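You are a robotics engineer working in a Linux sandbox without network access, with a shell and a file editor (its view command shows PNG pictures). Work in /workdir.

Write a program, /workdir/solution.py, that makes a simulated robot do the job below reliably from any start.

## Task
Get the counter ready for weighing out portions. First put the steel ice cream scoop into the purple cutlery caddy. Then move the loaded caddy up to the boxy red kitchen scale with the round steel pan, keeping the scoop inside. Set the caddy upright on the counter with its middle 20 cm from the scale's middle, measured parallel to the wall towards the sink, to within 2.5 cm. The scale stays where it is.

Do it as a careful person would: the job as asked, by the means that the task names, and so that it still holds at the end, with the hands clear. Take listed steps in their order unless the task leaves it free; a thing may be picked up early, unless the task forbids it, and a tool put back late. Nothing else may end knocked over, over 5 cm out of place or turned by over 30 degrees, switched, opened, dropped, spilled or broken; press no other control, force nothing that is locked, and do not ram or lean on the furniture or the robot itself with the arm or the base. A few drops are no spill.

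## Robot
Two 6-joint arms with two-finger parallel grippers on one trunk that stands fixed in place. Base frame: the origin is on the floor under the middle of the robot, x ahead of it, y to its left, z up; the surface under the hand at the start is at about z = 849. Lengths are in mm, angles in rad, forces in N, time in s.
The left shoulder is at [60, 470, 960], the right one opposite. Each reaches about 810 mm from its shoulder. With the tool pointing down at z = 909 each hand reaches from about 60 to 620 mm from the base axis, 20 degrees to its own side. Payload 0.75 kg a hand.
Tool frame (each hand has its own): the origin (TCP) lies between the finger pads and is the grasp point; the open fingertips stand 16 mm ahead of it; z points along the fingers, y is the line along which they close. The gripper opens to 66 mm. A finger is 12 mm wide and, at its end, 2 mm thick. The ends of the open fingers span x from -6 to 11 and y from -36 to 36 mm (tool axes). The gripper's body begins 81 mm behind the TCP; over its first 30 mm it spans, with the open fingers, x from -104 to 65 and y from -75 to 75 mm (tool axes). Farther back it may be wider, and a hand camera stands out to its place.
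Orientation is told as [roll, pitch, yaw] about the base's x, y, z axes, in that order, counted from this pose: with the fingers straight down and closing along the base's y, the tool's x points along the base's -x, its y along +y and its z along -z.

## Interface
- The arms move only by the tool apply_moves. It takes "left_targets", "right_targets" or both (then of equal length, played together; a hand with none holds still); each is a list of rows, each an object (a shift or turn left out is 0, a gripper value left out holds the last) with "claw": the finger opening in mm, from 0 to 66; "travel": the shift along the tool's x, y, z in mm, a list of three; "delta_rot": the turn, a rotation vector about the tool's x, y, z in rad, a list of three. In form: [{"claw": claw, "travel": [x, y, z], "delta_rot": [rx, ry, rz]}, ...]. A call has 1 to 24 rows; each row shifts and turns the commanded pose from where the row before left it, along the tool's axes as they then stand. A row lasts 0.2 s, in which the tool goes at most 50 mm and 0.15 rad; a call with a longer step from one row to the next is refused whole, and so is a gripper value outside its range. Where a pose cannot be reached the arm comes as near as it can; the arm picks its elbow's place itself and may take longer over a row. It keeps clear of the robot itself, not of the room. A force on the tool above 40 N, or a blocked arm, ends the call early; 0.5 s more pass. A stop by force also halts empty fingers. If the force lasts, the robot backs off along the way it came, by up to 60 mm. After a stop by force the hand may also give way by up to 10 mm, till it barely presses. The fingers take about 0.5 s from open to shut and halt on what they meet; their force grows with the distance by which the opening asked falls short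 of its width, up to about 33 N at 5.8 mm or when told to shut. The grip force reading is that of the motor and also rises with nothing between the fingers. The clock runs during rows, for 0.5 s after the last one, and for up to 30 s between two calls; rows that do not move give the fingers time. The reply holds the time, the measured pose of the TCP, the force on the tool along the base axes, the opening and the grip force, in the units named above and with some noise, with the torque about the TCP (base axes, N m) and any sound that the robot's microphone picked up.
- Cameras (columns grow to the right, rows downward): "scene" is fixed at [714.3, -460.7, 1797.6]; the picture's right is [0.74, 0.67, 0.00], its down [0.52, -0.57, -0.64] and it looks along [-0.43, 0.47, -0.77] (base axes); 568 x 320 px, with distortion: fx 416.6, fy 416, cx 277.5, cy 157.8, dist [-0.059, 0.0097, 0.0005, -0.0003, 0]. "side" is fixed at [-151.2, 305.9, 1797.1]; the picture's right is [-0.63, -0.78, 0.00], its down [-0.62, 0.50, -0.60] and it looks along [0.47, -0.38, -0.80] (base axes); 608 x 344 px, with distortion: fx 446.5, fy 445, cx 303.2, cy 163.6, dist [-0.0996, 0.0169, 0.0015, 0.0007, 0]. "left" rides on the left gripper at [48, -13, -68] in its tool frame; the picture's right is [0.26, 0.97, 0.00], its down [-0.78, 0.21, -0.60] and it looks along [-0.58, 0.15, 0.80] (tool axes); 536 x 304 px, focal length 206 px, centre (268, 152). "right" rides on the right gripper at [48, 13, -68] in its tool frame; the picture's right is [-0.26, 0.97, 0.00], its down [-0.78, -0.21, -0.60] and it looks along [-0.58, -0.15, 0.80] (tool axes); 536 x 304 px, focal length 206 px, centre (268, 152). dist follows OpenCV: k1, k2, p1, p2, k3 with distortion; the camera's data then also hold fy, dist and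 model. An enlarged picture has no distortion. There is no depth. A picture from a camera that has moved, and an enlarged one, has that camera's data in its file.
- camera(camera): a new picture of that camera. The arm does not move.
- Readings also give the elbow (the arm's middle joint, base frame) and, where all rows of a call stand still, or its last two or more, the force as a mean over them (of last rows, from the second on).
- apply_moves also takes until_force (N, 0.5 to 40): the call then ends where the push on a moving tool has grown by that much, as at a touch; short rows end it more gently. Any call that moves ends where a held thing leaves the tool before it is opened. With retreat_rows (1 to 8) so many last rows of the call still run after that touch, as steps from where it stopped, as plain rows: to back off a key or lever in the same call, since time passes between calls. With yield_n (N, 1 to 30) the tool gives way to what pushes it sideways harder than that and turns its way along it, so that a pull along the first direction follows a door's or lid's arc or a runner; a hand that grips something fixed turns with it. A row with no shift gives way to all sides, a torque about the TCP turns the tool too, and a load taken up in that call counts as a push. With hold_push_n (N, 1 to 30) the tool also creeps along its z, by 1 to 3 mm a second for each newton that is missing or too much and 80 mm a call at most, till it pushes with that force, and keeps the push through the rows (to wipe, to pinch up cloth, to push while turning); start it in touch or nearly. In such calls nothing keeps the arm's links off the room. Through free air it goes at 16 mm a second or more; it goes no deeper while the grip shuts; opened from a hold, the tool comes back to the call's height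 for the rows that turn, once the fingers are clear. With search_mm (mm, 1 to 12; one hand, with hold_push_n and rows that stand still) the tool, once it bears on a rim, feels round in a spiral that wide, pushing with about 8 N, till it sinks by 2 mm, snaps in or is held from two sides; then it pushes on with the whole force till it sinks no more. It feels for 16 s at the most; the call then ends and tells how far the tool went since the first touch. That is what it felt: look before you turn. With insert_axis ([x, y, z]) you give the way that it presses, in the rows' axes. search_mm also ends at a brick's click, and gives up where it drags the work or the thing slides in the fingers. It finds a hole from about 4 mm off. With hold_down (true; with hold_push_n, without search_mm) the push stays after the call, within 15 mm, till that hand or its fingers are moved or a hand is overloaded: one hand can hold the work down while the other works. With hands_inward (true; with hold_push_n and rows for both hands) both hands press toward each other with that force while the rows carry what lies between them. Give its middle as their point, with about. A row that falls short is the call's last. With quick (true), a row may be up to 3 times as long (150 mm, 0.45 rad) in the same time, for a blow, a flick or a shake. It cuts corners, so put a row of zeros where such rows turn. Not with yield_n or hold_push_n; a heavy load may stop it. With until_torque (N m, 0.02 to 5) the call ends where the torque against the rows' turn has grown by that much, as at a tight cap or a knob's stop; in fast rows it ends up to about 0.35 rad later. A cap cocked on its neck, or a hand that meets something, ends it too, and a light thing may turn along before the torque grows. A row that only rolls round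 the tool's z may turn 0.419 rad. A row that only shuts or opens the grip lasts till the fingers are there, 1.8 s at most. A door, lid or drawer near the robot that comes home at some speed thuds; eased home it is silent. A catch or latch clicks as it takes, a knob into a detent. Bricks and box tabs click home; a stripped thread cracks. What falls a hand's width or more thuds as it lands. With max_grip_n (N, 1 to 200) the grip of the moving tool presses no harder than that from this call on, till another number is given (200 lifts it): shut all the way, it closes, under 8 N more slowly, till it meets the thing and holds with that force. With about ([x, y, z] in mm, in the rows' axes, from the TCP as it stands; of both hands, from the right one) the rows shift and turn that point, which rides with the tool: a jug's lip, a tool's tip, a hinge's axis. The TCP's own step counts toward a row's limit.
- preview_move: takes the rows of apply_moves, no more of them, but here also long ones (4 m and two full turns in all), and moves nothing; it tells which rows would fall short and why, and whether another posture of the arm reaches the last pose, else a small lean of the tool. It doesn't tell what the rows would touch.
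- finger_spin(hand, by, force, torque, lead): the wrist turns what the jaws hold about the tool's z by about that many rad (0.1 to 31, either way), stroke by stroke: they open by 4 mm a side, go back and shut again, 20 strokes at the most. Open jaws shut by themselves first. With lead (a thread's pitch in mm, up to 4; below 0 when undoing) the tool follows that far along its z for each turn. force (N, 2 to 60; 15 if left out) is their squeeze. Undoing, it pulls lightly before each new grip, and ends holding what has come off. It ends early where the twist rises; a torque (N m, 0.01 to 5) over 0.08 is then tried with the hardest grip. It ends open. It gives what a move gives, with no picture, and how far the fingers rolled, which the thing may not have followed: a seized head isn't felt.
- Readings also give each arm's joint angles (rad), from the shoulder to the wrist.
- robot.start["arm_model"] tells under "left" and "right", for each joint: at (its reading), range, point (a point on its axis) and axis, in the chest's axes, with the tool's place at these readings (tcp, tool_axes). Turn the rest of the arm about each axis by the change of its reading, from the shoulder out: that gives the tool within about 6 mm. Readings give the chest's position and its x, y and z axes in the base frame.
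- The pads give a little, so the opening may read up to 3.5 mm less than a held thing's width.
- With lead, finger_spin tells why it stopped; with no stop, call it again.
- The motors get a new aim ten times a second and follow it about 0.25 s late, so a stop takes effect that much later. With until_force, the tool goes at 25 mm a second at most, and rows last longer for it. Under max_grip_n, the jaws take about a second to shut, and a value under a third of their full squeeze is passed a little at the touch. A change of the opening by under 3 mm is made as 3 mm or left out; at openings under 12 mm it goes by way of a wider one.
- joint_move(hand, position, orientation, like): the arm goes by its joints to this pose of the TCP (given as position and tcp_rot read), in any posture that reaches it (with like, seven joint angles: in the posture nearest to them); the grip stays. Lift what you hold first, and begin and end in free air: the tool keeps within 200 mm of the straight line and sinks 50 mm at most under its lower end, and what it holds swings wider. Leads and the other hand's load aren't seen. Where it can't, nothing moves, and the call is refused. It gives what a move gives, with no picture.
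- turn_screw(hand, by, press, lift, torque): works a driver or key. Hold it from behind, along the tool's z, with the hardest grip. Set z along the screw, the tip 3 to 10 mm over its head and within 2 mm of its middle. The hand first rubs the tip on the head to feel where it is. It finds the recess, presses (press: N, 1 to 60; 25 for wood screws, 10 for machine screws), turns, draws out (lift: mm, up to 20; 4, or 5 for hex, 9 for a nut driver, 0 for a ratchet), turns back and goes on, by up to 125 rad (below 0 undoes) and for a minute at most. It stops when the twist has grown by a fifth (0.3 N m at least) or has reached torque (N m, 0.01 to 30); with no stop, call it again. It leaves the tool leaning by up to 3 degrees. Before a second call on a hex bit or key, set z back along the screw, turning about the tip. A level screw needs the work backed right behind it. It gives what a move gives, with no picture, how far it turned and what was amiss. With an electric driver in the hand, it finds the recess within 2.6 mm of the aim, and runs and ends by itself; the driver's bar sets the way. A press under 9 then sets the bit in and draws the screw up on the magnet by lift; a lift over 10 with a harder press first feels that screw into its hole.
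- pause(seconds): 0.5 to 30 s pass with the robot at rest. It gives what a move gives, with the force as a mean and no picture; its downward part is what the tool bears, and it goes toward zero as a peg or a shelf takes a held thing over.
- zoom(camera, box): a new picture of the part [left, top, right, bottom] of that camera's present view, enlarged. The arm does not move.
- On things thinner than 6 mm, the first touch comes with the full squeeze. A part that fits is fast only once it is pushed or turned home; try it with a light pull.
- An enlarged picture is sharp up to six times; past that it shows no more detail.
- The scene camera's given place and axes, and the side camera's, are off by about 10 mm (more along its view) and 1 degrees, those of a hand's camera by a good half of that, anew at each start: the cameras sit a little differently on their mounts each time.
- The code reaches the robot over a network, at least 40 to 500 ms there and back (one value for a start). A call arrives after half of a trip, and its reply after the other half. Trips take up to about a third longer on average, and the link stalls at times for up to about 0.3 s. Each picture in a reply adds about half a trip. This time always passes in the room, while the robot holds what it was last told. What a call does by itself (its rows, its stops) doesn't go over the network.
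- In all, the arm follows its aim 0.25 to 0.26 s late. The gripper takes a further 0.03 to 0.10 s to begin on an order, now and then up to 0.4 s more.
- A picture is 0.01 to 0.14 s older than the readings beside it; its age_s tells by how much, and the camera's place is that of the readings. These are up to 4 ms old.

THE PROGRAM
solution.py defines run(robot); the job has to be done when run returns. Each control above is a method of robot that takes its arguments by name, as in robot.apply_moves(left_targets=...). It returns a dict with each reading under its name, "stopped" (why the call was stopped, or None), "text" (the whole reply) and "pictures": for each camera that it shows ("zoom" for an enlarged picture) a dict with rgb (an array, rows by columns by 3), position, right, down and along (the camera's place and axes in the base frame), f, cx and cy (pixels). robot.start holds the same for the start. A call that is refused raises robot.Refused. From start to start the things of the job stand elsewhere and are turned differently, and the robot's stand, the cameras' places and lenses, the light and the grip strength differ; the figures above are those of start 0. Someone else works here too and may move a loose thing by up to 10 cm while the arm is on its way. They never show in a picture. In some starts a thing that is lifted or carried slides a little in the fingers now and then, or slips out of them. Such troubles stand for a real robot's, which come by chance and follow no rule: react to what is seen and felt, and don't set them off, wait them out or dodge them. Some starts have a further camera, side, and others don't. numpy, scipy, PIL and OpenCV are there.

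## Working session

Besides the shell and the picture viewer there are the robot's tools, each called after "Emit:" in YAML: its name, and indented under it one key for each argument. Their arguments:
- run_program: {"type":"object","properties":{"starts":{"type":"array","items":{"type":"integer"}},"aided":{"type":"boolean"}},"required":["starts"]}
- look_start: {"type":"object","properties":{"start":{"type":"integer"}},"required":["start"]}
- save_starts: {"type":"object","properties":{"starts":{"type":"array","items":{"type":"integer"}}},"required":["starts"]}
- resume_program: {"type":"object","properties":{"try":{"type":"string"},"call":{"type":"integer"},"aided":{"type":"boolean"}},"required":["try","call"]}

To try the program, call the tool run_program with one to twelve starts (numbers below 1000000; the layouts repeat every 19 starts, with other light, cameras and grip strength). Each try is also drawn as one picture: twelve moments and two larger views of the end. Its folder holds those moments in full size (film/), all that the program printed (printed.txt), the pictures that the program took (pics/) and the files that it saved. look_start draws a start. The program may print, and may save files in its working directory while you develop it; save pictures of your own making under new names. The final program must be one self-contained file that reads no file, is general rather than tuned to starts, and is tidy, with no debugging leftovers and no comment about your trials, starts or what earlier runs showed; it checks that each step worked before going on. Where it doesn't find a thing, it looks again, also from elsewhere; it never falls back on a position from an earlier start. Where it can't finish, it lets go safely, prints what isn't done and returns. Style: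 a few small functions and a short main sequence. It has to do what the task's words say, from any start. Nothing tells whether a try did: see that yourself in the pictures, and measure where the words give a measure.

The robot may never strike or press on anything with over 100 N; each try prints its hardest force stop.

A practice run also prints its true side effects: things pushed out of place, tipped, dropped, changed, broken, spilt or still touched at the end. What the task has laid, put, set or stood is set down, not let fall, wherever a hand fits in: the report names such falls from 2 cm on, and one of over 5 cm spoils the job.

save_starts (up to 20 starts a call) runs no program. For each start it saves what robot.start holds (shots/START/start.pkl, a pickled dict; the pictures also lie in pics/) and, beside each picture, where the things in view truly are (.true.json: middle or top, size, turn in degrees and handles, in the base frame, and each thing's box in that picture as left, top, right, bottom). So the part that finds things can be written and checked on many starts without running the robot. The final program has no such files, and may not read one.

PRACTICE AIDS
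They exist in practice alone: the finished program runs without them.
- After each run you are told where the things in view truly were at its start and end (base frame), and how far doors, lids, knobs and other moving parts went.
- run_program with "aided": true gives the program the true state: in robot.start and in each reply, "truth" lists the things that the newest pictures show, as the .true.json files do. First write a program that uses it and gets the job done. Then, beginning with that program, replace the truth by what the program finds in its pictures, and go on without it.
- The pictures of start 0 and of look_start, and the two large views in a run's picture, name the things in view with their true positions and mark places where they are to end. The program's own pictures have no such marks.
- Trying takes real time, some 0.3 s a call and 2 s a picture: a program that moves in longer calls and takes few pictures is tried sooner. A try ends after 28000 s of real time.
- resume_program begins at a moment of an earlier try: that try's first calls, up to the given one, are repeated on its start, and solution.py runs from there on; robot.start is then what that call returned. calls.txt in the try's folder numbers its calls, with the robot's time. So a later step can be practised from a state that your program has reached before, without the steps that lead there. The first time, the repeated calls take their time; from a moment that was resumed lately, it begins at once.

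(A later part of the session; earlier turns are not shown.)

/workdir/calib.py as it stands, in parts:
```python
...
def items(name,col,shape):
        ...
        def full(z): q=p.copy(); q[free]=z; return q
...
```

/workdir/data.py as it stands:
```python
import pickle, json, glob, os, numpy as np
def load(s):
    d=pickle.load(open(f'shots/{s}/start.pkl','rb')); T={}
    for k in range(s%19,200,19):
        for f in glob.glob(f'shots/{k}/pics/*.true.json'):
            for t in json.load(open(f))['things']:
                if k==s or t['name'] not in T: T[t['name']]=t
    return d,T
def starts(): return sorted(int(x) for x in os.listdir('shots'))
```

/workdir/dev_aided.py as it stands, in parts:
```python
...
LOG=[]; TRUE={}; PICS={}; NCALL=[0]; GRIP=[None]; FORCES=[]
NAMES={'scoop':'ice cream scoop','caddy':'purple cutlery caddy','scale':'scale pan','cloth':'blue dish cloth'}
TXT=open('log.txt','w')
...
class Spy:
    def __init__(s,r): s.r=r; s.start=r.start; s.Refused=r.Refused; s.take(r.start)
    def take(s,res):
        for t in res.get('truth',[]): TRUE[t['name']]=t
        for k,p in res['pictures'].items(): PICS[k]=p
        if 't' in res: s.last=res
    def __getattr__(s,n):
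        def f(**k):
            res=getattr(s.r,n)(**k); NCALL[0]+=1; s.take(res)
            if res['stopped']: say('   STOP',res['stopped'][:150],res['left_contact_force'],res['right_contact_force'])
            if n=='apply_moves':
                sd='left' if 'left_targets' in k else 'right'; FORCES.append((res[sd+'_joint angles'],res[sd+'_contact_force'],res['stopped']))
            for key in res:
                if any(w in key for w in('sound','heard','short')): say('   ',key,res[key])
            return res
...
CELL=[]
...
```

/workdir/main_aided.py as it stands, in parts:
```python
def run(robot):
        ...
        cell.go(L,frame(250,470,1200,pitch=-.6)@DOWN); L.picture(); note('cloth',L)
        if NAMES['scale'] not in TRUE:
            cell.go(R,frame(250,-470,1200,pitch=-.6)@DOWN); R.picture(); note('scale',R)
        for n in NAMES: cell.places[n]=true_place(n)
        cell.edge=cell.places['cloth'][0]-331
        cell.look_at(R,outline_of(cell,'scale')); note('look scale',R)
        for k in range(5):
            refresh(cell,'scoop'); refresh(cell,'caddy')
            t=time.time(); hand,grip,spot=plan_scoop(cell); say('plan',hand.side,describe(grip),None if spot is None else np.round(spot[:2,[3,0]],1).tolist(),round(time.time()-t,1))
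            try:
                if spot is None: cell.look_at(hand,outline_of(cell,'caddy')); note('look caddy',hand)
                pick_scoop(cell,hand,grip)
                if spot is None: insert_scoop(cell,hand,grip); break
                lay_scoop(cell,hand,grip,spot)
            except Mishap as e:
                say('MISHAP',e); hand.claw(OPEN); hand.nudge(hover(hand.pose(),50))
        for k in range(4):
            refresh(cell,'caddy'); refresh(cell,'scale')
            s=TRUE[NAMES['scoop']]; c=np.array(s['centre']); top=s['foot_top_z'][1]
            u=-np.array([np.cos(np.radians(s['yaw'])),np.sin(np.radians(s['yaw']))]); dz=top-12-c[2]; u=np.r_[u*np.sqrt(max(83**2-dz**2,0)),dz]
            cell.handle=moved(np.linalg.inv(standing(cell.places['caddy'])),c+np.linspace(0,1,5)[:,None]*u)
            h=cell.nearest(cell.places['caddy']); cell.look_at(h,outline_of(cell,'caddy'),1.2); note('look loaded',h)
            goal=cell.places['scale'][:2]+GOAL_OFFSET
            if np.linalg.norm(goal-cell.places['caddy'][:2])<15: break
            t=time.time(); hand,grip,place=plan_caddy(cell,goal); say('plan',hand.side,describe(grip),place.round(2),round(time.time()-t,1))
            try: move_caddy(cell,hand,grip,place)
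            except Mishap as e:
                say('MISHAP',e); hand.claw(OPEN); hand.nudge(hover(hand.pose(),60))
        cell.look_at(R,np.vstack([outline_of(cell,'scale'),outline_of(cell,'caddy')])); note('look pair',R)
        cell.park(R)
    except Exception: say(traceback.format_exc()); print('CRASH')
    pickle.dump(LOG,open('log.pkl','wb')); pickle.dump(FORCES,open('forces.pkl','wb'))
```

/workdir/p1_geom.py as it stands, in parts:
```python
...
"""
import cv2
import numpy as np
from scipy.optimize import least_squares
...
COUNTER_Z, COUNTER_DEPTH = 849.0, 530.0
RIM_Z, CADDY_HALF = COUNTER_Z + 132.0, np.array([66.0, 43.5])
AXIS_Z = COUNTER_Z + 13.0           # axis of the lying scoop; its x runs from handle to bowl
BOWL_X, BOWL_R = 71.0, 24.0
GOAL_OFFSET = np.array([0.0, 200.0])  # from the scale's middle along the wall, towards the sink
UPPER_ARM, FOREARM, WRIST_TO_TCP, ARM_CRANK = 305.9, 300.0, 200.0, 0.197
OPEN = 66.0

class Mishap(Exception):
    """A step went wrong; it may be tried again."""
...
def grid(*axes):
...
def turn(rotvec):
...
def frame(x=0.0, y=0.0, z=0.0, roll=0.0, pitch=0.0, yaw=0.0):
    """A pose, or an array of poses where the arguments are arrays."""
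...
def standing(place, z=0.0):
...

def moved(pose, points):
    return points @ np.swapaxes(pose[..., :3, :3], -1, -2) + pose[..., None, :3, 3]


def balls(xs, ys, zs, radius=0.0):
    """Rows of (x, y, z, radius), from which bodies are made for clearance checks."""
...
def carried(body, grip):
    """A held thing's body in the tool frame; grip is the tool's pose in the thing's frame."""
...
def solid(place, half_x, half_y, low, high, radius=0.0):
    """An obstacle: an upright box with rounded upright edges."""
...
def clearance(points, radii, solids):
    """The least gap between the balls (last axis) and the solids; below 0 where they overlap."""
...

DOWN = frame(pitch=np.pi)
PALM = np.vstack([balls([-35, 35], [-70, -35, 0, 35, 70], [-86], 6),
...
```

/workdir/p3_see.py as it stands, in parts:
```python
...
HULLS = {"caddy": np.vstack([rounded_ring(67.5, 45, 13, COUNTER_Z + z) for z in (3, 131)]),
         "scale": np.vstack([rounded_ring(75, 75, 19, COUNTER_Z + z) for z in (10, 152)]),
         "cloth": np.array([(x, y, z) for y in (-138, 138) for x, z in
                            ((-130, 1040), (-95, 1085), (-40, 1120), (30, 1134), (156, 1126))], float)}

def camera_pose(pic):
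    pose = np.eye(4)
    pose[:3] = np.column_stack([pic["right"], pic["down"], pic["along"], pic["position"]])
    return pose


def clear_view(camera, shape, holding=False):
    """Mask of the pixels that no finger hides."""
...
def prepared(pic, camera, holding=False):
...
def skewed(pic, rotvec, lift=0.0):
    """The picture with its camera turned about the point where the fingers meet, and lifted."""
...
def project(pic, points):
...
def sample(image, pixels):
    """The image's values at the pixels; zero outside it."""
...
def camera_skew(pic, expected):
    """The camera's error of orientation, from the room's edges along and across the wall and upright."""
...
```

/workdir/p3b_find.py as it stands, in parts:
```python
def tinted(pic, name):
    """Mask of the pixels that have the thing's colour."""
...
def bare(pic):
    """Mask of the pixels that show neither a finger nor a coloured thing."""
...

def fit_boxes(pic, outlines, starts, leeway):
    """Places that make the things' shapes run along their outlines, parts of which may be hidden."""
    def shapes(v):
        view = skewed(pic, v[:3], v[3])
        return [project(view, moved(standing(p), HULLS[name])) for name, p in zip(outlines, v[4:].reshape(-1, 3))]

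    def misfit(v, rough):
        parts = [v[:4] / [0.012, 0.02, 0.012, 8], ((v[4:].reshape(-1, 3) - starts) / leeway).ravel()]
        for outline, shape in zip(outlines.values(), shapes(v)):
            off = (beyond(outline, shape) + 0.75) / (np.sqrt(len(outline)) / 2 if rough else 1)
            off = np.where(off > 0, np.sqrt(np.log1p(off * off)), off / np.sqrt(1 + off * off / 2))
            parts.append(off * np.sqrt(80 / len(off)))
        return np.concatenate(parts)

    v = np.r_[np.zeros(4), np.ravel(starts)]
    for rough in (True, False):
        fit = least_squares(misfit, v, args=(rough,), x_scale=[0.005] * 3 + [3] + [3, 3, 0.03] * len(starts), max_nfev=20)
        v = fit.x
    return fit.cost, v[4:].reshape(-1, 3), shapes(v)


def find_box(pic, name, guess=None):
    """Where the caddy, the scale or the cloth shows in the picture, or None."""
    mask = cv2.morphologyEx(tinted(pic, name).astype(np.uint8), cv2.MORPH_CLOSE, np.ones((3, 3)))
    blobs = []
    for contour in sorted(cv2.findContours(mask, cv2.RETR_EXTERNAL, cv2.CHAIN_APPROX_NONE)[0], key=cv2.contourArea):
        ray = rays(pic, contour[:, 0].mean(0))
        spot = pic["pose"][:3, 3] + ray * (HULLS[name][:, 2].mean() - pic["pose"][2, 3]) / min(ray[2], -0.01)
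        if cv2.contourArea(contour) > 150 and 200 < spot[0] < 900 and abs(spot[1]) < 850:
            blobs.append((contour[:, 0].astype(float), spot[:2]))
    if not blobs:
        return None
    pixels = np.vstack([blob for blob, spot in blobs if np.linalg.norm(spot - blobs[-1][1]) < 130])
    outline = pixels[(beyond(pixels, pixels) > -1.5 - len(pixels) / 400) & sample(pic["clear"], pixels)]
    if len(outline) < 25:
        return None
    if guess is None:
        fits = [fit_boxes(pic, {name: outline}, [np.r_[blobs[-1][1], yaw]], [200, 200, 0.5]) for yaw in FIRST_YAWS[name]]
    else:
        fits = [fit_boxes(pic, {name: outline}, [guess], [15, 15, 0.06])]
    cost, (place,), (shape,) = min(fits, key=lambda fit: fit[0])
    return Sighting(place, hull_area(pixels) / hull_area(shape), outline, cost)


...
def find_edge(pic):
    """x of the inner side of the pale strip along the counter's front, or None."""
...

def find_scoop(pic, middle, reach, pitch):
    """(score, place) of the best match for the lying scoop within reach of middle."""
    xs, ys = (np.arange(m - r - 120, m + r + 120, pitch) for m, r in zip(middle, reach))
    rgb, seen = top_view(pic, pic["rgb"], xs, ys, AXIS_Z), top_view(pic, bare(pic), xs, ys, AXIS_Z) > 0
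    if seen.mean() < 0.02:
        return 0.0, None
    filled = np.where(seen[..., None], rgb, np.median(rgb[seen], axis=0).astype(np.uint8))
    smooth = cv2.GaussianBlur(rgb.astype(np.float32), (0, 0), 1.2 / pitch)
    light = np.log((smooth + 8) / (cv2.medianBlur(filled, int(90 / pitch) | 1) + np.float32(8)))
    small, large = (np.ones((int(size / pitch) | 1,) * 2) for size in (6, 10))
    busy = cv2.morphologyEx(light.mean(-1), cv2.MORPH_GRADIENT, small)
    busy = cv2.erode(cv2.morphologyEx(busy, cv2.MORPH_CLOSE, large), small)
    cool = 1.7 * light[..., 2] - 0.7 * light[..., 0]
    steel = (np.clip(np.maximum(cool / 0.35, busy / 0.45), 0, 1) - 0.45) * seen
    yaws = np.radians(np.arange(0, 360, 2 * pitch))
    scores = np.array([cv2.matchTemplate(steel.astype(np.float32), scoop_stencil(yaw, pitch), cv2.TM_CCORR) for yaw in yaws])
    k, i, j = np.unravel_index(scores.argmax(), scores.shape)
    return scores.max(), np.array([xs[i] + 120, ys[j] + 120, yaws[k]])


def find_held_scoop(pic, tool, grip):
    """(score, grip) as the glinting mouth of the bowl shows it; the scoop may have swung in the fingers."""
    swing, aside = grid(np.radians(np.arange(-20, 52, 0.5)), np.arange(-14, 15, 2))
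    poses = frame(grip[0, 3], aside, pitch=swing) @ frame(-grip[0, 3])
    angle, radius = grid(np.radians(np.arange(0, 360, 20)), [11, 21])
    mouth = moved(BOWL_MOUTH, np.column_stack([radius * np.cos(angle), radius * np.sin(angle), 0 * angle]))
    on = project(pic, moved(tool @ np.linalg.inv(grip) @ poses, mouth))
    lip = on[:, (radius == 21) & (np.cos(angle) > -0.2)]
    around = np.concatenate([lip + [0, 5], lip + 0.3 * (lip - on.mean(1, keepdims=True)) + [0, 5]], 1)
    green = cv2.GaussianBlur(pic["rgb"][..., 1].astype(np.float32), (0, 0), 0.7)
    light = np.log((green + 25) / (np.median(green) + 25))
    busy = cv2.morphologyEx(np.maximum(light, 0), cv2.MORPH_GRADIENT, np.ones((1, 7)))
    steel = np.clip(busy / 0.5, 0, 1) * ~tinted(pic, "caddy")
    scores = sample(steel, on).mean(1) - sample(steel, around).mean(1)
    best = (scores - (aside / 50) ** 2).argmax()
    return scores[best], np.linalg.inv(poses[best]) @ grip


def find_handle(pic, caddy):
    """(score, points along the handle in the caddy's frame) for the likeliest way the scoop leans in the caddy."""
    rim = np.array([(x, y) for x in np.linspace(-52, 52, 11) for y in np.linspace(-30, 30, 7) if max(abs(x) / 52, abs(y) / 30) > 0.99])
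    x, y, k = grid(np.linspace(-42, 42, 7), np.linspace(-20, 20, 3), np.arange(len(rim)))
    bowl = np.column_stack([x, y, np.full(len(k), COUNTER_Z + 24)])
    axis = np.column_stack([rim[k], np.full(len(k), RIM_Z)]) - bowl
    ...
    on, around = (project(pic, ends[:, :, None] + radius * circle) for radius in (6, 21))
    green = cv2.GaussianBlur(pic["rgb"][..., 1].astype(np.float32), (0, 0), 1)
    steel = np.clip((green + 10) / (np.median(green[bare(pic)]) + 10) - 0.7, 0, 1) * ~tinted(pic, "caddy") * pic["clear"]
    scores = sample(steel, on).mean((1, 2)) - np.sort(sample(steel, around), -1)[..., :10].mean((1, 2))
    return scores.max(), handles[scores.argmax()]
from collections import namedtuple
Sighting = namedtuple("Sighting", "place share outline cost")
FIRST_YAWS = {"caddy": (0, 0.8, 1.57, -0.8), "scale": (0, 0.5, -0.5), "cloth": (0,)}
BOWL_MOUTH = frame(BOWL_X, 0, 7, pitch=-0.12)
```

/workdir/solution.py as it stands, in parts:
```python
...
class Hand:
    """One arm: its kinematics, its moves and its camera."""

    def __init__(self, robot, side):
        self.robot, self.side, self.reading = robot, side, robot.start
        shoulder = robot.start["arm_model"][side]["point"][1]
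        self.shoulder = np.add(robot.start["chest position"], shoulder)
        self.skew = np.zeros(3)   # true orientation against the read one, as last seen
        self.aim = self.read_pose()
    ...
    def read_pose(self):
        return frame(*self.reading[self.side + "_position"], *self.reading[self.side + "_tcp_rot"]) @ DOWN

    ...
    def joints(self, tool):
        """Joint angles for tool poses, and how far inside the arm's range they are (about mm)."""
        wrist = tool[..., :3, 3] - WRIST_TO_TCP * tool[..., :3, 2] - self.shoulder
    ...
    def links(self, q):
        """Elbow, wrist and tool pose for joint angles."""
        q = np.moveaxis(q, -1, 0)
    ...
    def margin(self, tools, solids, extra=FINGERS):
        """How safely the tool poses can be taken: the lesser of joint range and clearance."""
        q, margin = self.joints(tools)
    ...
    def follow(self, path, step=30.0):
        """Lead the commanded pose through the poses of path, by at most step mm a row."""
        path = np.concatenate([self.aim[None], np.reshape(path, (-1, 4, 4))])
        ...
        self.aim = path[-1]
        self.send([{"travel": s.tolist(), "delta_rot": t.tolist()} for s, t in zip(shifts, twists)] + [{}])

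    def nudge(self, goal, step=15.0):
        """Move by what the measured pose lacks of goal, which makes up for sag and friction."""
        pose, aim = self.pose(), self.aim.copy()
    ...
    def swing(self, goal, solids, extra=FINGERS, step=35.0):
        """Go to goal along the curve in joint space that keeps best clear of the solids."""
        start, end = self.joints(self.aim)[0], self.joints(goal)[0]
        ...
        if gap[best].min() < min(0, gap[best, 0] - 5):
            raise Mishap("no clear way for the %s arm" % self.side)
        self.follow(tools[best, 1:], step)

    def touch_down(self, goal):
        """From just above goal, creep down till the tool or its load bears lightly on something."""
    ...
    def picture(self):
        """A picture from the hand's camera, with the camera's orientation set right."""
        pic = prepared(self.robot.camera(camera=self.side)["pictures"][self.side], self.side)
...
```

View /workdir/v/a.png

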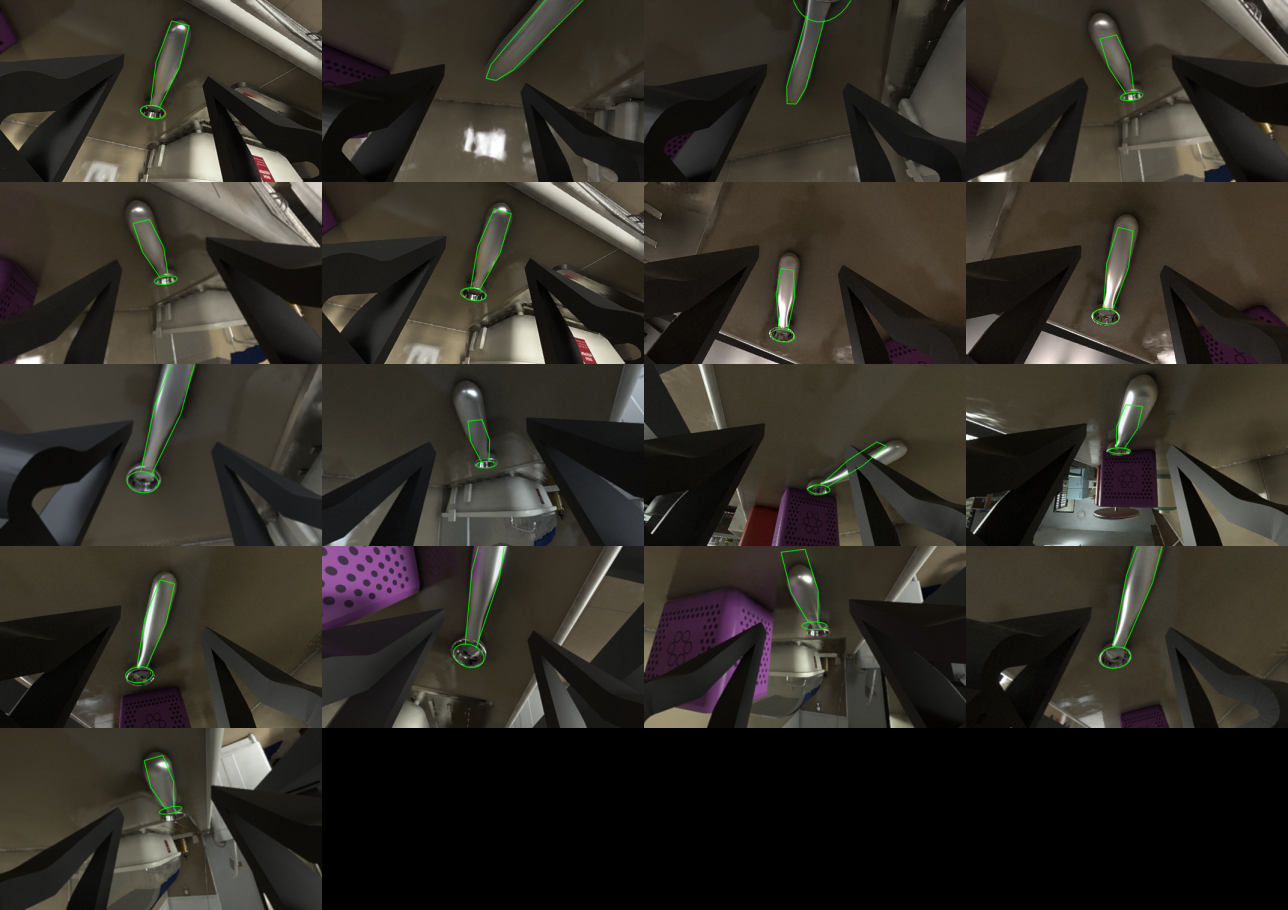

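```bash
cd /workdir; mkdir -p old; cp p?_*.py p3b_find.py dev_aided.py main_aided.py old/; python - <<'E'
s=open('p1_geom.py').read()
s=s.replace('''import cv2
''','''from collections import namedtuple
from itertools import chain

import cv2
''')
s=s.replace("np.array([66.0, 43.5])","np.array([66.0, 43.5])")
s=s.replace('''def moved(pose, points):''','''def raised(pose, height=60.0):
    return frame(z=height) @ pose


def rotated(pose, rotvec):
    """The pose turned on the spot about the base's axes."""
    pose = np.array(pose)
    pose[..., :3, :3] = turn(rotvec) @ pose[..., :3, :3]
    return pose


def moved(pose, points):''')
a=s.index("DOWN = frame")
s=s[:a]+'''def fingers(opening):
    rows = (([2], 10, 4), ([-6, 6], -20, 8), ([-14, 14], -50, 12))
    return np.vstack([balls(xs, [-opening / 2 - r, opening / 2 + r], [z], r) for xs, z, r in rows])


DOWN = frame(pitch=np.pi)
PALM = np.vstack([balls([-35, 35], [-70, -35, 0, 35, 70], [-86], 6),
                  balls([-90, -55], [-15, 15], [-96, -125], 15),
                  balls([48], [-15, 15], [-68, -100], 16),
                  balls([0], [0], [-125, -165], 42)])
FINGER_ENDS = balls([-6, 11], [-20, 20], [16])[:, :3]
SCOOP_BODY = np.vstack([balls([-82, -50, -15, 20], [0], [0], 13), balls([BOWL_X], [0], [0], BOWL_R)])
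CADDY_BODY = balls([-58, 0, 58], [-36, 0, 36], [COUNTER_Z + 60, RIM_Z - 10], 9)
'''
open('p1_geom.py','w').write(s)
E
cat > p2_hand.py <<'E'


# ---------------------------------------------------------------- arms

class Hand:
    """One arm: its kinematics, its moves and its camera."""

    def __init__(self, robot, side):
        self.robot, self.side, self.reading = robot, side, robot.start
        self.shoulder = np.add(robot.start["chest position"], robot.start["arm_model"][side]["point"][1])
        self.skew = np.zeros(3)      # the true orientation against the read one, as last seen
        self.aim = self.pose()       # the commanded pose, as the robot reads it
        self.front = fingers(OPEN)   # the fingers and what they hold, as balls in the tool frame
        self.lens = robot.start["pictures"][side]
        self.mount = np.linalg.inv(self.aim) @ camera_pose(self.lens)

    def pose(self):
        read = frame(*self.reading[self.side + "_position"], *self.reading[self.side + "_tcp_rot"])
        return rotated(read @ DOWN, self.skew)

    def width(self):
        return self.reading[self.side + "_width"]

    def joints(self, tool):
        """Joint angles for tool poses, and how far inside the arm's range they are (about mm)."""
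        tool = rotated(tool, -self.skew)
        wrist = tool[..., :3, 3] - WRIST_TO_TCP * tool[..., :3, 2] - self.shoulder
        span = np.linalg.norm(wrist, axis=-1)
        waist = np.arctan2(wrist[..., 1], wrist[..., 0])
        slope = np.arccos(wrist[..., 2] / span)
        upper, fore = (np.arccos(np.clip((a * a + span ** 2 - b * b) / (2 * a * span), -1, 1))
                       for a, b in ((UPPER_ARM, FOREARM), (FOREARM, UPPER_ARM)))
        m = np.swapaxes(frame(pitch=slope + fore, yaw=waist), -1, -2) @ tool
        q = np.stack([waist, slope - upper, slope + fore, np.arctan2(m[..., 1, 2], m[..., 0, 2]),
                      np.arccos(np.clip(m[..., 2, 2], -1, 1)), np.arctan2(m[..., 2, 1], -m[..., 2, 0])], -1)
        to_stops = np.minimum(q - JOINT_RANGE[0], JOINT_RANGE[1] - q).min(-1)
        return q, np.minimum(UPPER_ARM + FOREARM - 4 - span, 200 * to_stops)

    def links(self, q):
        """Elbow, wrist and tool pose for joint angles."""
        q = np.moveaxis(q, -1, 0)
        elbow = self.shoulder + UPPER_ARM * frame(pitch=q[1], yaw=q[0])[..., :3, 2]
        forearm = frame(pitch=q[2], yaw=q[0])
        wrist = elbow + FOREARM * forearm[..., :3, 2]
        tool = forearm @ frame(pitch=q[4], yaw=q[3]) @ frame(yaw=q[5])
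        tool[..., :3, 3] = wrist + WRIST_TO_TCP * tool[..., :3, 2]
        return elbow, wrist, rotated(tool, self.skew)

    def room(self, q, solids, front):
        """Clearance from the solids of forearm, gripper and the balls in front of it, if any."""
        elbow, wrist, tool = self.links(q)
        forearm = np.stack([elbow + t * (wrist - elbow) for t in (0, 0.25, 0.5, 0.75, 1)], -2)
        body = PALM if front is None else np.vstack([PALM, front])
        return np.minimum(clearance(forearm, 35, solids), clearance(moved(tool, body[:, :3]), body[:, 3], solids))

    def margin(self, tools, solids, front=None):
        """How safely the tool poses can be taken: the lesser of joint range and clearance."""
        q, margin = self.joints(tools)
        ok = margin > 0
        if ok.any():
            margin[ok] = np.minimum(margin[ok], self.room(q[ok], solids, front))
        return margin

    def send(self, rows, **options):
        for first in range(0, len(rows), 24):
            self.reading = self.robot.apply_moves(**{self.side + "_targets": rows[first:first + 24]}, **options)
            if self.reading["stopped"]:
                self.aim = rotated(self.pose(), -self.skew)
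                raise Mishap(self.reading["stopped"])

    def follow(self, path, step):
        """Lead the commanded pose through the poses of path, by at most step mm a row."""
        path = np.concatenate([self.aim[None], rotated(np.reshape(path, (-1, 4, 4)), -self.skew)])
        points, turns = path[:, :3, 3], Rotation.from_matrix(path[:, :3, :3])
        lengths = np.maximum(np.linalg.norm(np.diff(points, axis=0), axis=1),
                             250 * (turns[:-1].inv() * turns[1:]).magnitude())
        marks = np.r_[0, np.cumsum(lengths + 1e-6)]
        stops = np.linspace(0, marks[-1], int(marks[-1] / step) + 2)
        points = np.column_stack([np.interp(stops, marks, axis) for axis in points.T])
        turns = Slerp(marks, turns)(stops)
        shifts = turns[:-1].inv().apply(np.diff(points, axis=0))
        twists = (turns[:-1].inv() * turns[1:]).as_rotvec()
        self.aim = path[-1]
        self.send([{"travel": s.tolist(), "delta_rot": t.tolist()} for s, t in zip(shifts, twists)] + [{}])

    def nudge(self, goal):
        """Move by what the measured pose lacks of goal, which makes up for sag and friction."""
        pose, aim = self.pose(), rotated(self.aim, self.skew)
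        aim[:3, :3] = goal[:3, :3] @ pose[:3, :3].T @ aim[:3, :3]
        aim[:3, 3] = goal[:3, 3] + np.clip(aim[:3, 3] - pose[:3, 3], -45, 45)
        self.follow(aim, 15)

    def settle(self, goal, within=4.0):
        for _ in range(5):
            self.nudge(goal)
            if np.linalg.norm(self.pose()[:3, 3] - goal[:3, 3]) < within:
                break

    def swing(self, goal, solids):
        """Go to goal along the curve in joint space that keeps best clear of the solids."""
        start, end = self.joints(rotated(self.aim, self.skew))[0], self.joints(goal)[0]
        bends = np.random.default_rng(0).normal(size=(300, 1, 6)) * np.linspace(0, 0.6, 300)[:, None, None]
        t = np.linspace(0, 1, 21)[:, None]
        q = start + t * (end - start) + 4 * t * (1 - t) * bends
        tools = self.links(q)[2]
        gap, slack = self.room(q, solids, self.front), self.joints(tools)[1]
        wanted = np.minimum(45, np.minimum(gap[0, 0] + 400 * t[:, 0], gap[0, -1] + 400 * (1 - t[:, 0])))
        cost = (np.maximum(wanted - gap, 0) ** 2 + 4 * np.maximum(15 - slack, 0) ** 2).sum(1)
        best = (cost + 600 * (bends ** 2).sum((1, 2))).argmin()
        if gap[best].min() < min(0, gap[0, 0] - 5, gap[0, -1] - 5):
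            raise Mishap("no clear way for the %s arm" % self.side)
        self.follow(tools[best, 1:], 35 if self.width() > 40 else 25)

    def touch_down(self, goal):
        """Lower the tool to goal and press lightly on till it bears; returns its height over goal."""
        self.nudge(raised(goal, 25))
        self.nudge(raised(goal, 12))
        down = -self.aim[2, :3]
        for calls in range(8):
            before = self.pose()[2, 3]
            self.send([{}] * 6, hold_push_n=2, insert_axis=down.tolist())
            height = self.pose()[2, 3]
            self.aim = raised(self.aim, height - before)
            if calls and before - height < 2 or height < goal[2, 3] - 25:
                break
        self.aim = raised(self.aim, -6)
        return height - goal[2, 3]

    def claw(self, opening):
        self.send([{"claw": opening}, {}, {}])

    def release(self, opening):
        """Open the fingers that far, rise straight off the thing and open them all the way."""
        self.claw(opening)
        self.front = fingers(OPEN)
        self.settle(raised(self.pose(), 65), 12)
        self.claw(OPEN)

    def picture(self):
        """A picture from the hand's camera, with the camera's orientation set right."""
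        holding = self.width() < 40
        pic = prepared(self.robot.camera(camera=self.side)["pictures"][self.side], self.side, holding)
        if not holding:
            self.skew = camera_skew(pic, self.skew)
        return skewed(pic, self.skew)
E
cat > p4_plan.py <<'E'


# ---------------------------------------------------------------- planning

ENOUGH = 40.0   # a margin above this makes a plan no better
LEAST = 8.0     # a plan needs this margin


def scoop_grips(along, flips):
    """Tool poses in the scoop's frame that take it by the handle, and a cost for each."""
    x, lean, roll, flip = grid(along, np.radians([-40, -30, -15, 0, 15, 30, 40]), np.radians([-10, 0, 10]), flips)
    grips = frame(x, roll=roll) @ frame(pitch=lean) @ frame(yaw=flip) @ DOWN
    grips[:, 2, 3] = COUNTER_Z - AXIS_Z - moved(grips, FINGER_ENDS)[..., 2].min(1)
    return grips, 10 * np.abs(lean) + 40 * np.abs(roll)


def pick_margin(cell, hand, tools):
    """The margin for coming straight down on the scoop at these tool poses."""
    solids = cell.solids()
    return np.minimum(np.minimum(hand.margin(tools, solids), hand.margin(raised(tools, 70), solids, fingers(OPEN))),
                      clearance(moved(tools, fingers(OPEN)[:, :3]), fingers(OPEN)[:, 3], solids[1:]))


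def ways_in(cell, hand, grips):
    """For each grip, ways of the scoop into the caddy, bowl first: tool poses above, halfway and
    at the bottom, and a merit for each way."""
    lean, spin = grid(np.radians([-22, -11, 0, 11, 22]), np.radians(np.arange(0, 360, 15)))
    upended = frame(pitch=np.pi / 2 - lean) @ frame(roll=spin) @ frame(-BOWL_X)
    stages = ((0, RIM_Z + BOWL_R + 25), (15, RIM_Z - 40), (60, COUNTER_Z + BOWL_R + 4))
    ways = np.stack([standing(cell.places["caddy"]) @ frame(shift * lean, z=z) @ upended for shift, z in stages], 1)
    tools = ways[None] @ grips[:, None, None]
    margin = hand.margin(tools, cell.solids(), fingers(30) - [0, 0, 0, 18]).min(2)
    return tools, np.where(margin > LEAST, np.minimum(margin, ENOUGH) - 20 * (np.radians(22) - np.abs(lean)), -np.inf)


def free_spots(cell):
    """Poses in which the scoop could be laid on the counter."""
    caddy, cloth = cell.places["caddy"], cell.places.get("cloth", [0, 600])
    x, y, yaw = grid(np.arange(70, 330, 30), np.arange(caddy[1] - 240, cloth[1] - 270, 30), np.radians(np.arange(0, 360, 20)))
    spots = frame(cell.edge + x, y, AXIS_Z, yaw=yaw)
    body = moved(spots, SCOOP_BODY[:, :3])
    free = clearance(body, SCOOP_BODY[:, 3], cell.solids()[1:]) > 35
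    return spots[free & (body[..., 0].min(1) > cell.edge + 45)]


def plan_scoop(cell):
    """(hand, grip, spot): spot is None if this grip puts the scoop in, else where to lay it for a better one."""
    scoop = standing(cell.places["scoop"], AXIS_Z)
    spots = np.concatenate([scoop[None], free_spots(cell)])
    grips, cost = scoop_grips([-62], [0])
    merit = np.full((2, len(spots), len(grips)), -np.inf)
    for hand, table in zip(cell.hands, merit):
        way_in = ways_in(cell, hand, grips)[1].max(1)
        ok = way_in > -np.inf
        margin = pick_margin(cell, hand, spots[:, None] @ grips[ok])
        table[:, ok] = np.where(margin > LEAST, np.minimum(margin, way_in[ok] + 10) + 0.2 * way_in[ok] - cost[ok], -np.inf)
    side, k = np.unravel_index(merit[:, 0].argmax(), merit[:, 0].shape)
    best, plan = merit[side, 0, k], (cell.hands[side], grips[k], None)
    good = np.argsort(-merit.max((0, 2)))[:400]
    spots, onward = spots[good], merit.max((0, 2))[good]
    bonus = 0.2 * onward - np.linalg.norm(spots[:, :3, 3] - scoop[:3, 3], axis=1) / 60 - 22
    grips, cost = scoop_grips([-45, -20], [0, np.pi])
    for hand in cell.hands:
        here = np.minimum(pick_margin(cell, hand, scoop @ grips), ENOUGH)
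        for k in np.argsort(cost - here)[:16]:
            margin = np.minimum(pick_margin(cell, hand, spots @ grips[k]), here[k])
            total = np.where(margin > LEAST, np.minimum(margin - cost[k], onward) + bonus, -np.inf)
            if total.max() > best:
                best, plan = total.max(), (hand, grips[k], spots[total.argmax()])
    if best == -np.inf:
        raise Mishap("the scoop can't be brought to the caddy from where it lies")
    return plan


def caddy_grips():
    """Tool poses in the caddy's frame that pinch one of its walls, and a cost for each."""
    yaw, shift, lean, flip = grid(np.arange(4) * np.pi / 2, np.arange(-30, 31, 10), np.radians(np.arange(-50, 51, 10)), [0, np.pi])
    short = np.abs(np.sin(yaw)) > 0.5
    length, across = np.where(short, CADDY_HALF[::-1, None], CADDY_HALF[:, None])
    grips = frame(yaw=yaw) @ frame(shift, across, RIM_Z - 14, pitch=lean) @ frame(yaw=flip) @ DOWN
    # The leaning inner finger must come out over the next wall.
    fits = length - shift * np.sign(lean) > 31 * np.tan(np.abs(lean) + 0.28) + 10
    fits &= np.abs(shift) < length - 25
    return grips[fits], (12 * np.abs(lean) + 0.35 * np.abs(shift) + 10 * short)[fits]


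def carry_path(start, end, count):
    """Poses of the caddy on a straight way, just above the counter, from one place to another."""
    x, y, yaw = np.linspace(start, end, count).T
    return frame(x, y, 22.0, yaw=yaw)


def plan_caddy(cell, shift):
    """(hand, grip, move): move shifts the caddy that far, or as much of it as one grip can, and may turn it."""
    caddy = cell.places["caddy"]
    grips, cost = caddy_grips()
    tools, inner = standing(caddy) @ grips, fingers(PINCH)
    handle = np.min([clearance(moved(raised(tools, z), inner[:, :3]), inner[:, 3], cell.handle_solids()) for z in (0, 25, 50)], 0)
    others = cell.solids(without="caddy")
    for share in (1.0, 0.75, 0.5, 0.25):
        best, plan = -np.inf, None
        for hand in cell.hands:
            here = hand.margin(np.stack([tools, raised(tools)]), cell.solids()).min(0)
            here = np.minimum(here, 1.5 * handle + 8)
            ok = np.flatnonzero(here > LEAST)
            for yaw in np.radians([0, -20, 20, -45, 45, -70, 70, -90, 90]) if len(ok) else ():
                move = np.r_[share * shift, yaw]
                path, there = carry_path(caddy, caddy + move, 7), standing(caddy + move) @ grips[ok]
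                margin = hand.margin(np.concatenate([path[:, None] @ grips[ok], [there, raised(there)]]), others).min(0)
                passing = clearance(moved(path, CADDY_BODY[:, :3]), CADDY_BODY[:, 3], others).min() + 10
                margin = np.minimum(np.minimum(margin, here[ok]), passing)
                merit = np.where(margin > LEAST, np.minimum(margin, ENOUGH) - cost[ok] - 15 * abs(yaw), -np.inf)
                if merit.max() > best:
                    best, plan = merit.max(), (hand, grips[ok[merit.argmax()]], move)
        if plan:
            return plan
    raise Mishap("the caddy can't be taken where it stands")


def view_poses(cell, hand, names, steepness):
    """Tool poses from which the hand's camera may look at these things, and a merit for each:
    best are safe and near ones that show them whole, looking down at about that angle."""
    things = [moved(standing(cell.places[name]), OUTLINES[name]) for name in names]
    middle = np.mean([thing.mean(0) for thing in things], 0)
    bearing = np.arctan2(*(middle - hand.shoulder)[1::-1])
    yaw, tilt, distance, ahead = grid(bearing + np.radians(np.arange(-75, 76, 15)), np.radians(np.arange(-10, 61, 10)),
                                      np.arange(280, 740, 40), [0.22, 0.3, 0.4, 0.5])
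    tools = frame(pitch=-tilt, yaw=yaw) @ DOWN
    sight = tools[:, :3, 2] * np.cos(ahead)[:, None] - tools[:, :3, 0] * np.sin(ahead)[:, None]
    eyes = middle - distance[:, None] * sight
    tools[:, :3, 3] = eyes - tools[:, :3, :3] @ hand.mount[:3, 3]
    clear = cv2.erode(clear_view(hand.side, hand.lens["rgb"].shape).astype(np.uint8), np.ones((25, 25)))
    seen = sample(clear, project(dict(hand.lens, pose=tools @ hand.mount), np.vstack(things))).mean(1)
    solids, t = cell.solids(), np.linspace(0.35, 1, 8)[:, None]
    in_sight = np.min([clearance((1 - t) * thing.mean(0) + t * eyes[:, None], 0, solids) for thing in things], 0)
    margin = hand.margin(tools, solids, hand.front)
    merit = 0.5 * np.minimum(margin, 50) + 200 * seen + np.minimum(in_sight, 30) - distance / 8
    return tools, np.where(margin > 22, merit - 50 * np.abs(np.arcsin(-sight[:, 2]) - steepness), -np.inf)
E
cat > p5_job.py <<'E'


# ---------------------------------------------------------------- the counter

class Cell:
    """The two hands and what is known of the counter."""

    def __init__(self, robot):
        self.robot = robot
        self.hands = [Hand(robot, "left"), Hand(robot, "right")]
        self.places = {}
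        self.edge = None      # x of the counter's front edge
        self.filled = False   # whether the scoop has been let go in the caddy
        self.handle = None    # points of the scoop's handle in the caddy's frame, when last seen there

    def other(self, hand):
        return self.hands[hand is self.hands[0]]

    def handle_solids(self):
        points = [] if self.handle is None else moved(standing(self.places["caddy"]), self.handle)
        return [solid((x, y, 0), 13, 13, z - 13, z + 13, 13) for x, y, z in points]

    def solids(self, without=None):
        """What the arms have to keep clear of; the counter comes first."""
        solids = [solid((0, 0, 0), 2000, 2000, 0, COUNTER_Z - 15), solid((-100, 0, 0), 290, 600, 0, 915)]
        if self.edge is not None:
            solids.append(solid((self.edge + COUNTER_DEPTH + 200, 0, 0), 200, 2000, 0, 2000))
        if "cloth" in self.places:
            drainer = self.places["cloth"] * [1, 1, 0] + [45, 10, 0]
            solids += [solid(drainer, 195, 192, 0, 1045, 30), solid(drainer + [25, 0, 0], 170, 192, 0, 1135, 30)]
        if "scale" in self.places:
            scale = self.places["scale"]
            solids += [solid(scale, 80, 80, 0, 1020, 10), solid(scale, 102, 102, 1025, 1062, 102)]
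        if "caddy" in self.places and without != "caddy":
            solids += [solid(self.places["caddy"], *(CADDY_HALF + 1.5), 0, RIM_Z, 8)] + self.handle_solids()[-1:]
        return solids

    def go(self, hand, tool):
        other = self.other(hand)
        elbow, wrist, pose = other.links(other.joints(other.pose())[0])
        parts = ((elbow, 50), ((elbow + wrist) / 2, 60), (wrist, 60), ((wrist + pose[:3, 3]) / 2, 95), (pose[:3, 3], 45))
        hand.swing(tool, self.solids() + [solid((x, y, 0), r, r, z - r, z + r, r) for (x, y, z), r in parts])

    def park(self, hand, inward=0.7, tilt=0.55):
        """Hold the hand high and near its shoulder, turned inward and tilted forward by these angles."""
        side = -np.sign(hand.shoulder[1])
        pose = frame(*(hand.shoulder + [190, side * 120 * inward, 235]), pitch=-tilt, yaw=side * inward) @ DOWN
        if np.linalg.norm(hand.aim - pose) > 2:
            self.go(hand, pose)

    def overviews(self, hands):
        """Pictures of the counter from one place after another."""
        for view in ((0.7, 0.55), None, (0.0, 0.85), (0.0, 0.4), (0.6, 0.2), (1.1, 0.6)):
            for hand in hands if view else ():
                self.park(self.other(hand))
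                self.park(hand, *view)
                yield hand.picture()
            for camera in () if view else sorted(set(self.robot.start["pictures"]) - {"left", "right"}):
                for hand in self.hands:
                    self.park(hand)
                yield prepared(self.robot.camera(camera=camera)["pictures"][camera], camera)

    def close_views(self, names, hands, steepness, count):
        """That many pictures of these things, each from the best place not yet used."""
        options = [view_poses(self, hand, names, steepness) for hand in hands]
        for _ in range(count):
            hand, (tools, merit) = max(zip(hands, options), key=lambda option: option[1][1].max())
            if merit.max() == -np.inf:
                return
            tool = tools[merit.argmax()]
            merit[np.linalg.norm(tools[:, :3, 3] - tool[:3, 3], axis=1) < 110] = -np.inf
            self.park(self.other(hand))
            self.go(hand, tool)
            yield hand.picture()


def spot(cell, pic, name, close):
    """The thing's place if the picture shows it well enough, else None."""
    if name != "scoop":
        seen = find_box(pic, name)
        return seen.place if seen and seen.share > 0.6 and seen.cost < 45 else None
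    if close:
        score, place = find_scoop(pic, cell.places["scoop"], (130, 130), 2)
    else:
        score, place = find_scoop(pic, (cell.edge + 240, -60), (240, 440), 3)
    return place if score > (0.5 if close else 0.38) else None


def survey(cell):
    """Find roughly the counter's edge and the things that stand on it."""
    for pic in cell.overviews(cell.hands):
        cell.edge = cell.edge or find_edge(pic)
        for name in set(HULLS) - set(cell.places):
            place = spot(cell, pic, name, False)
            if place is not None:
                cell.places[name] = place
        if cell.edge and set(HULLS) <= set(cell.places):
            break
    if not (cell.edge and {"caddy", "scale"} <= set(cell.places)):
        raise Mishap("the counter's edge, the caddy or the scale wasn't found")


def locate(cell, name, hands):
    """Look closely at the thing, where it was last or else wherever it seems to be; returns the picture."""
    for place in chain([cell.places.get(name)], (spot(cell, pic, name, False) for pic in cell.overviews(hands))):
        if place is not None:
            cell.places[name] = place
            for pic in cell.close_views([name], hands, 0.8 if name == "scale" else 1.25, 1):
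                place = spot(cell, pic, name, True)
                if place is not None:
                    cell.places[name] = place
                    return pic
    raise Mishap("the %s wasn't found" % name)


def scoop_is_in_caddy(cell):
    """Find the caddy and, if the scoop has been put there, see how its handle leans."""
    first = locate(cell, "caddy", cell.hands)
    cell.handle = None
    for pic in chain([first], cell.close_views(["caddy"], cell.hands, 1.0, 3)) if cell.filled else ():
        seen = find_box(pic, "caddy", cell.places["caddy"])
        score, handle = find_handle(pic, seen.place) if seen else (0, None)
        if score > 0.35:
            cell.handle = handle
            return True
    return False


def way_to_goal(cell):
    """The shift that the caddy still needs, from pictures that show it together with the scale."""
    names, shifts = ["caddy", "scale"], []
    for pic in cell.close_views(names, cell.hands, 0.85, 4):
        seen = [find_box(pic, name) for name in names]
        if all(s and s.share > 0.6 and s.cost < 45 for s in seen):
            outlines = {name: s.outline for name, s in zip(names, seen)}
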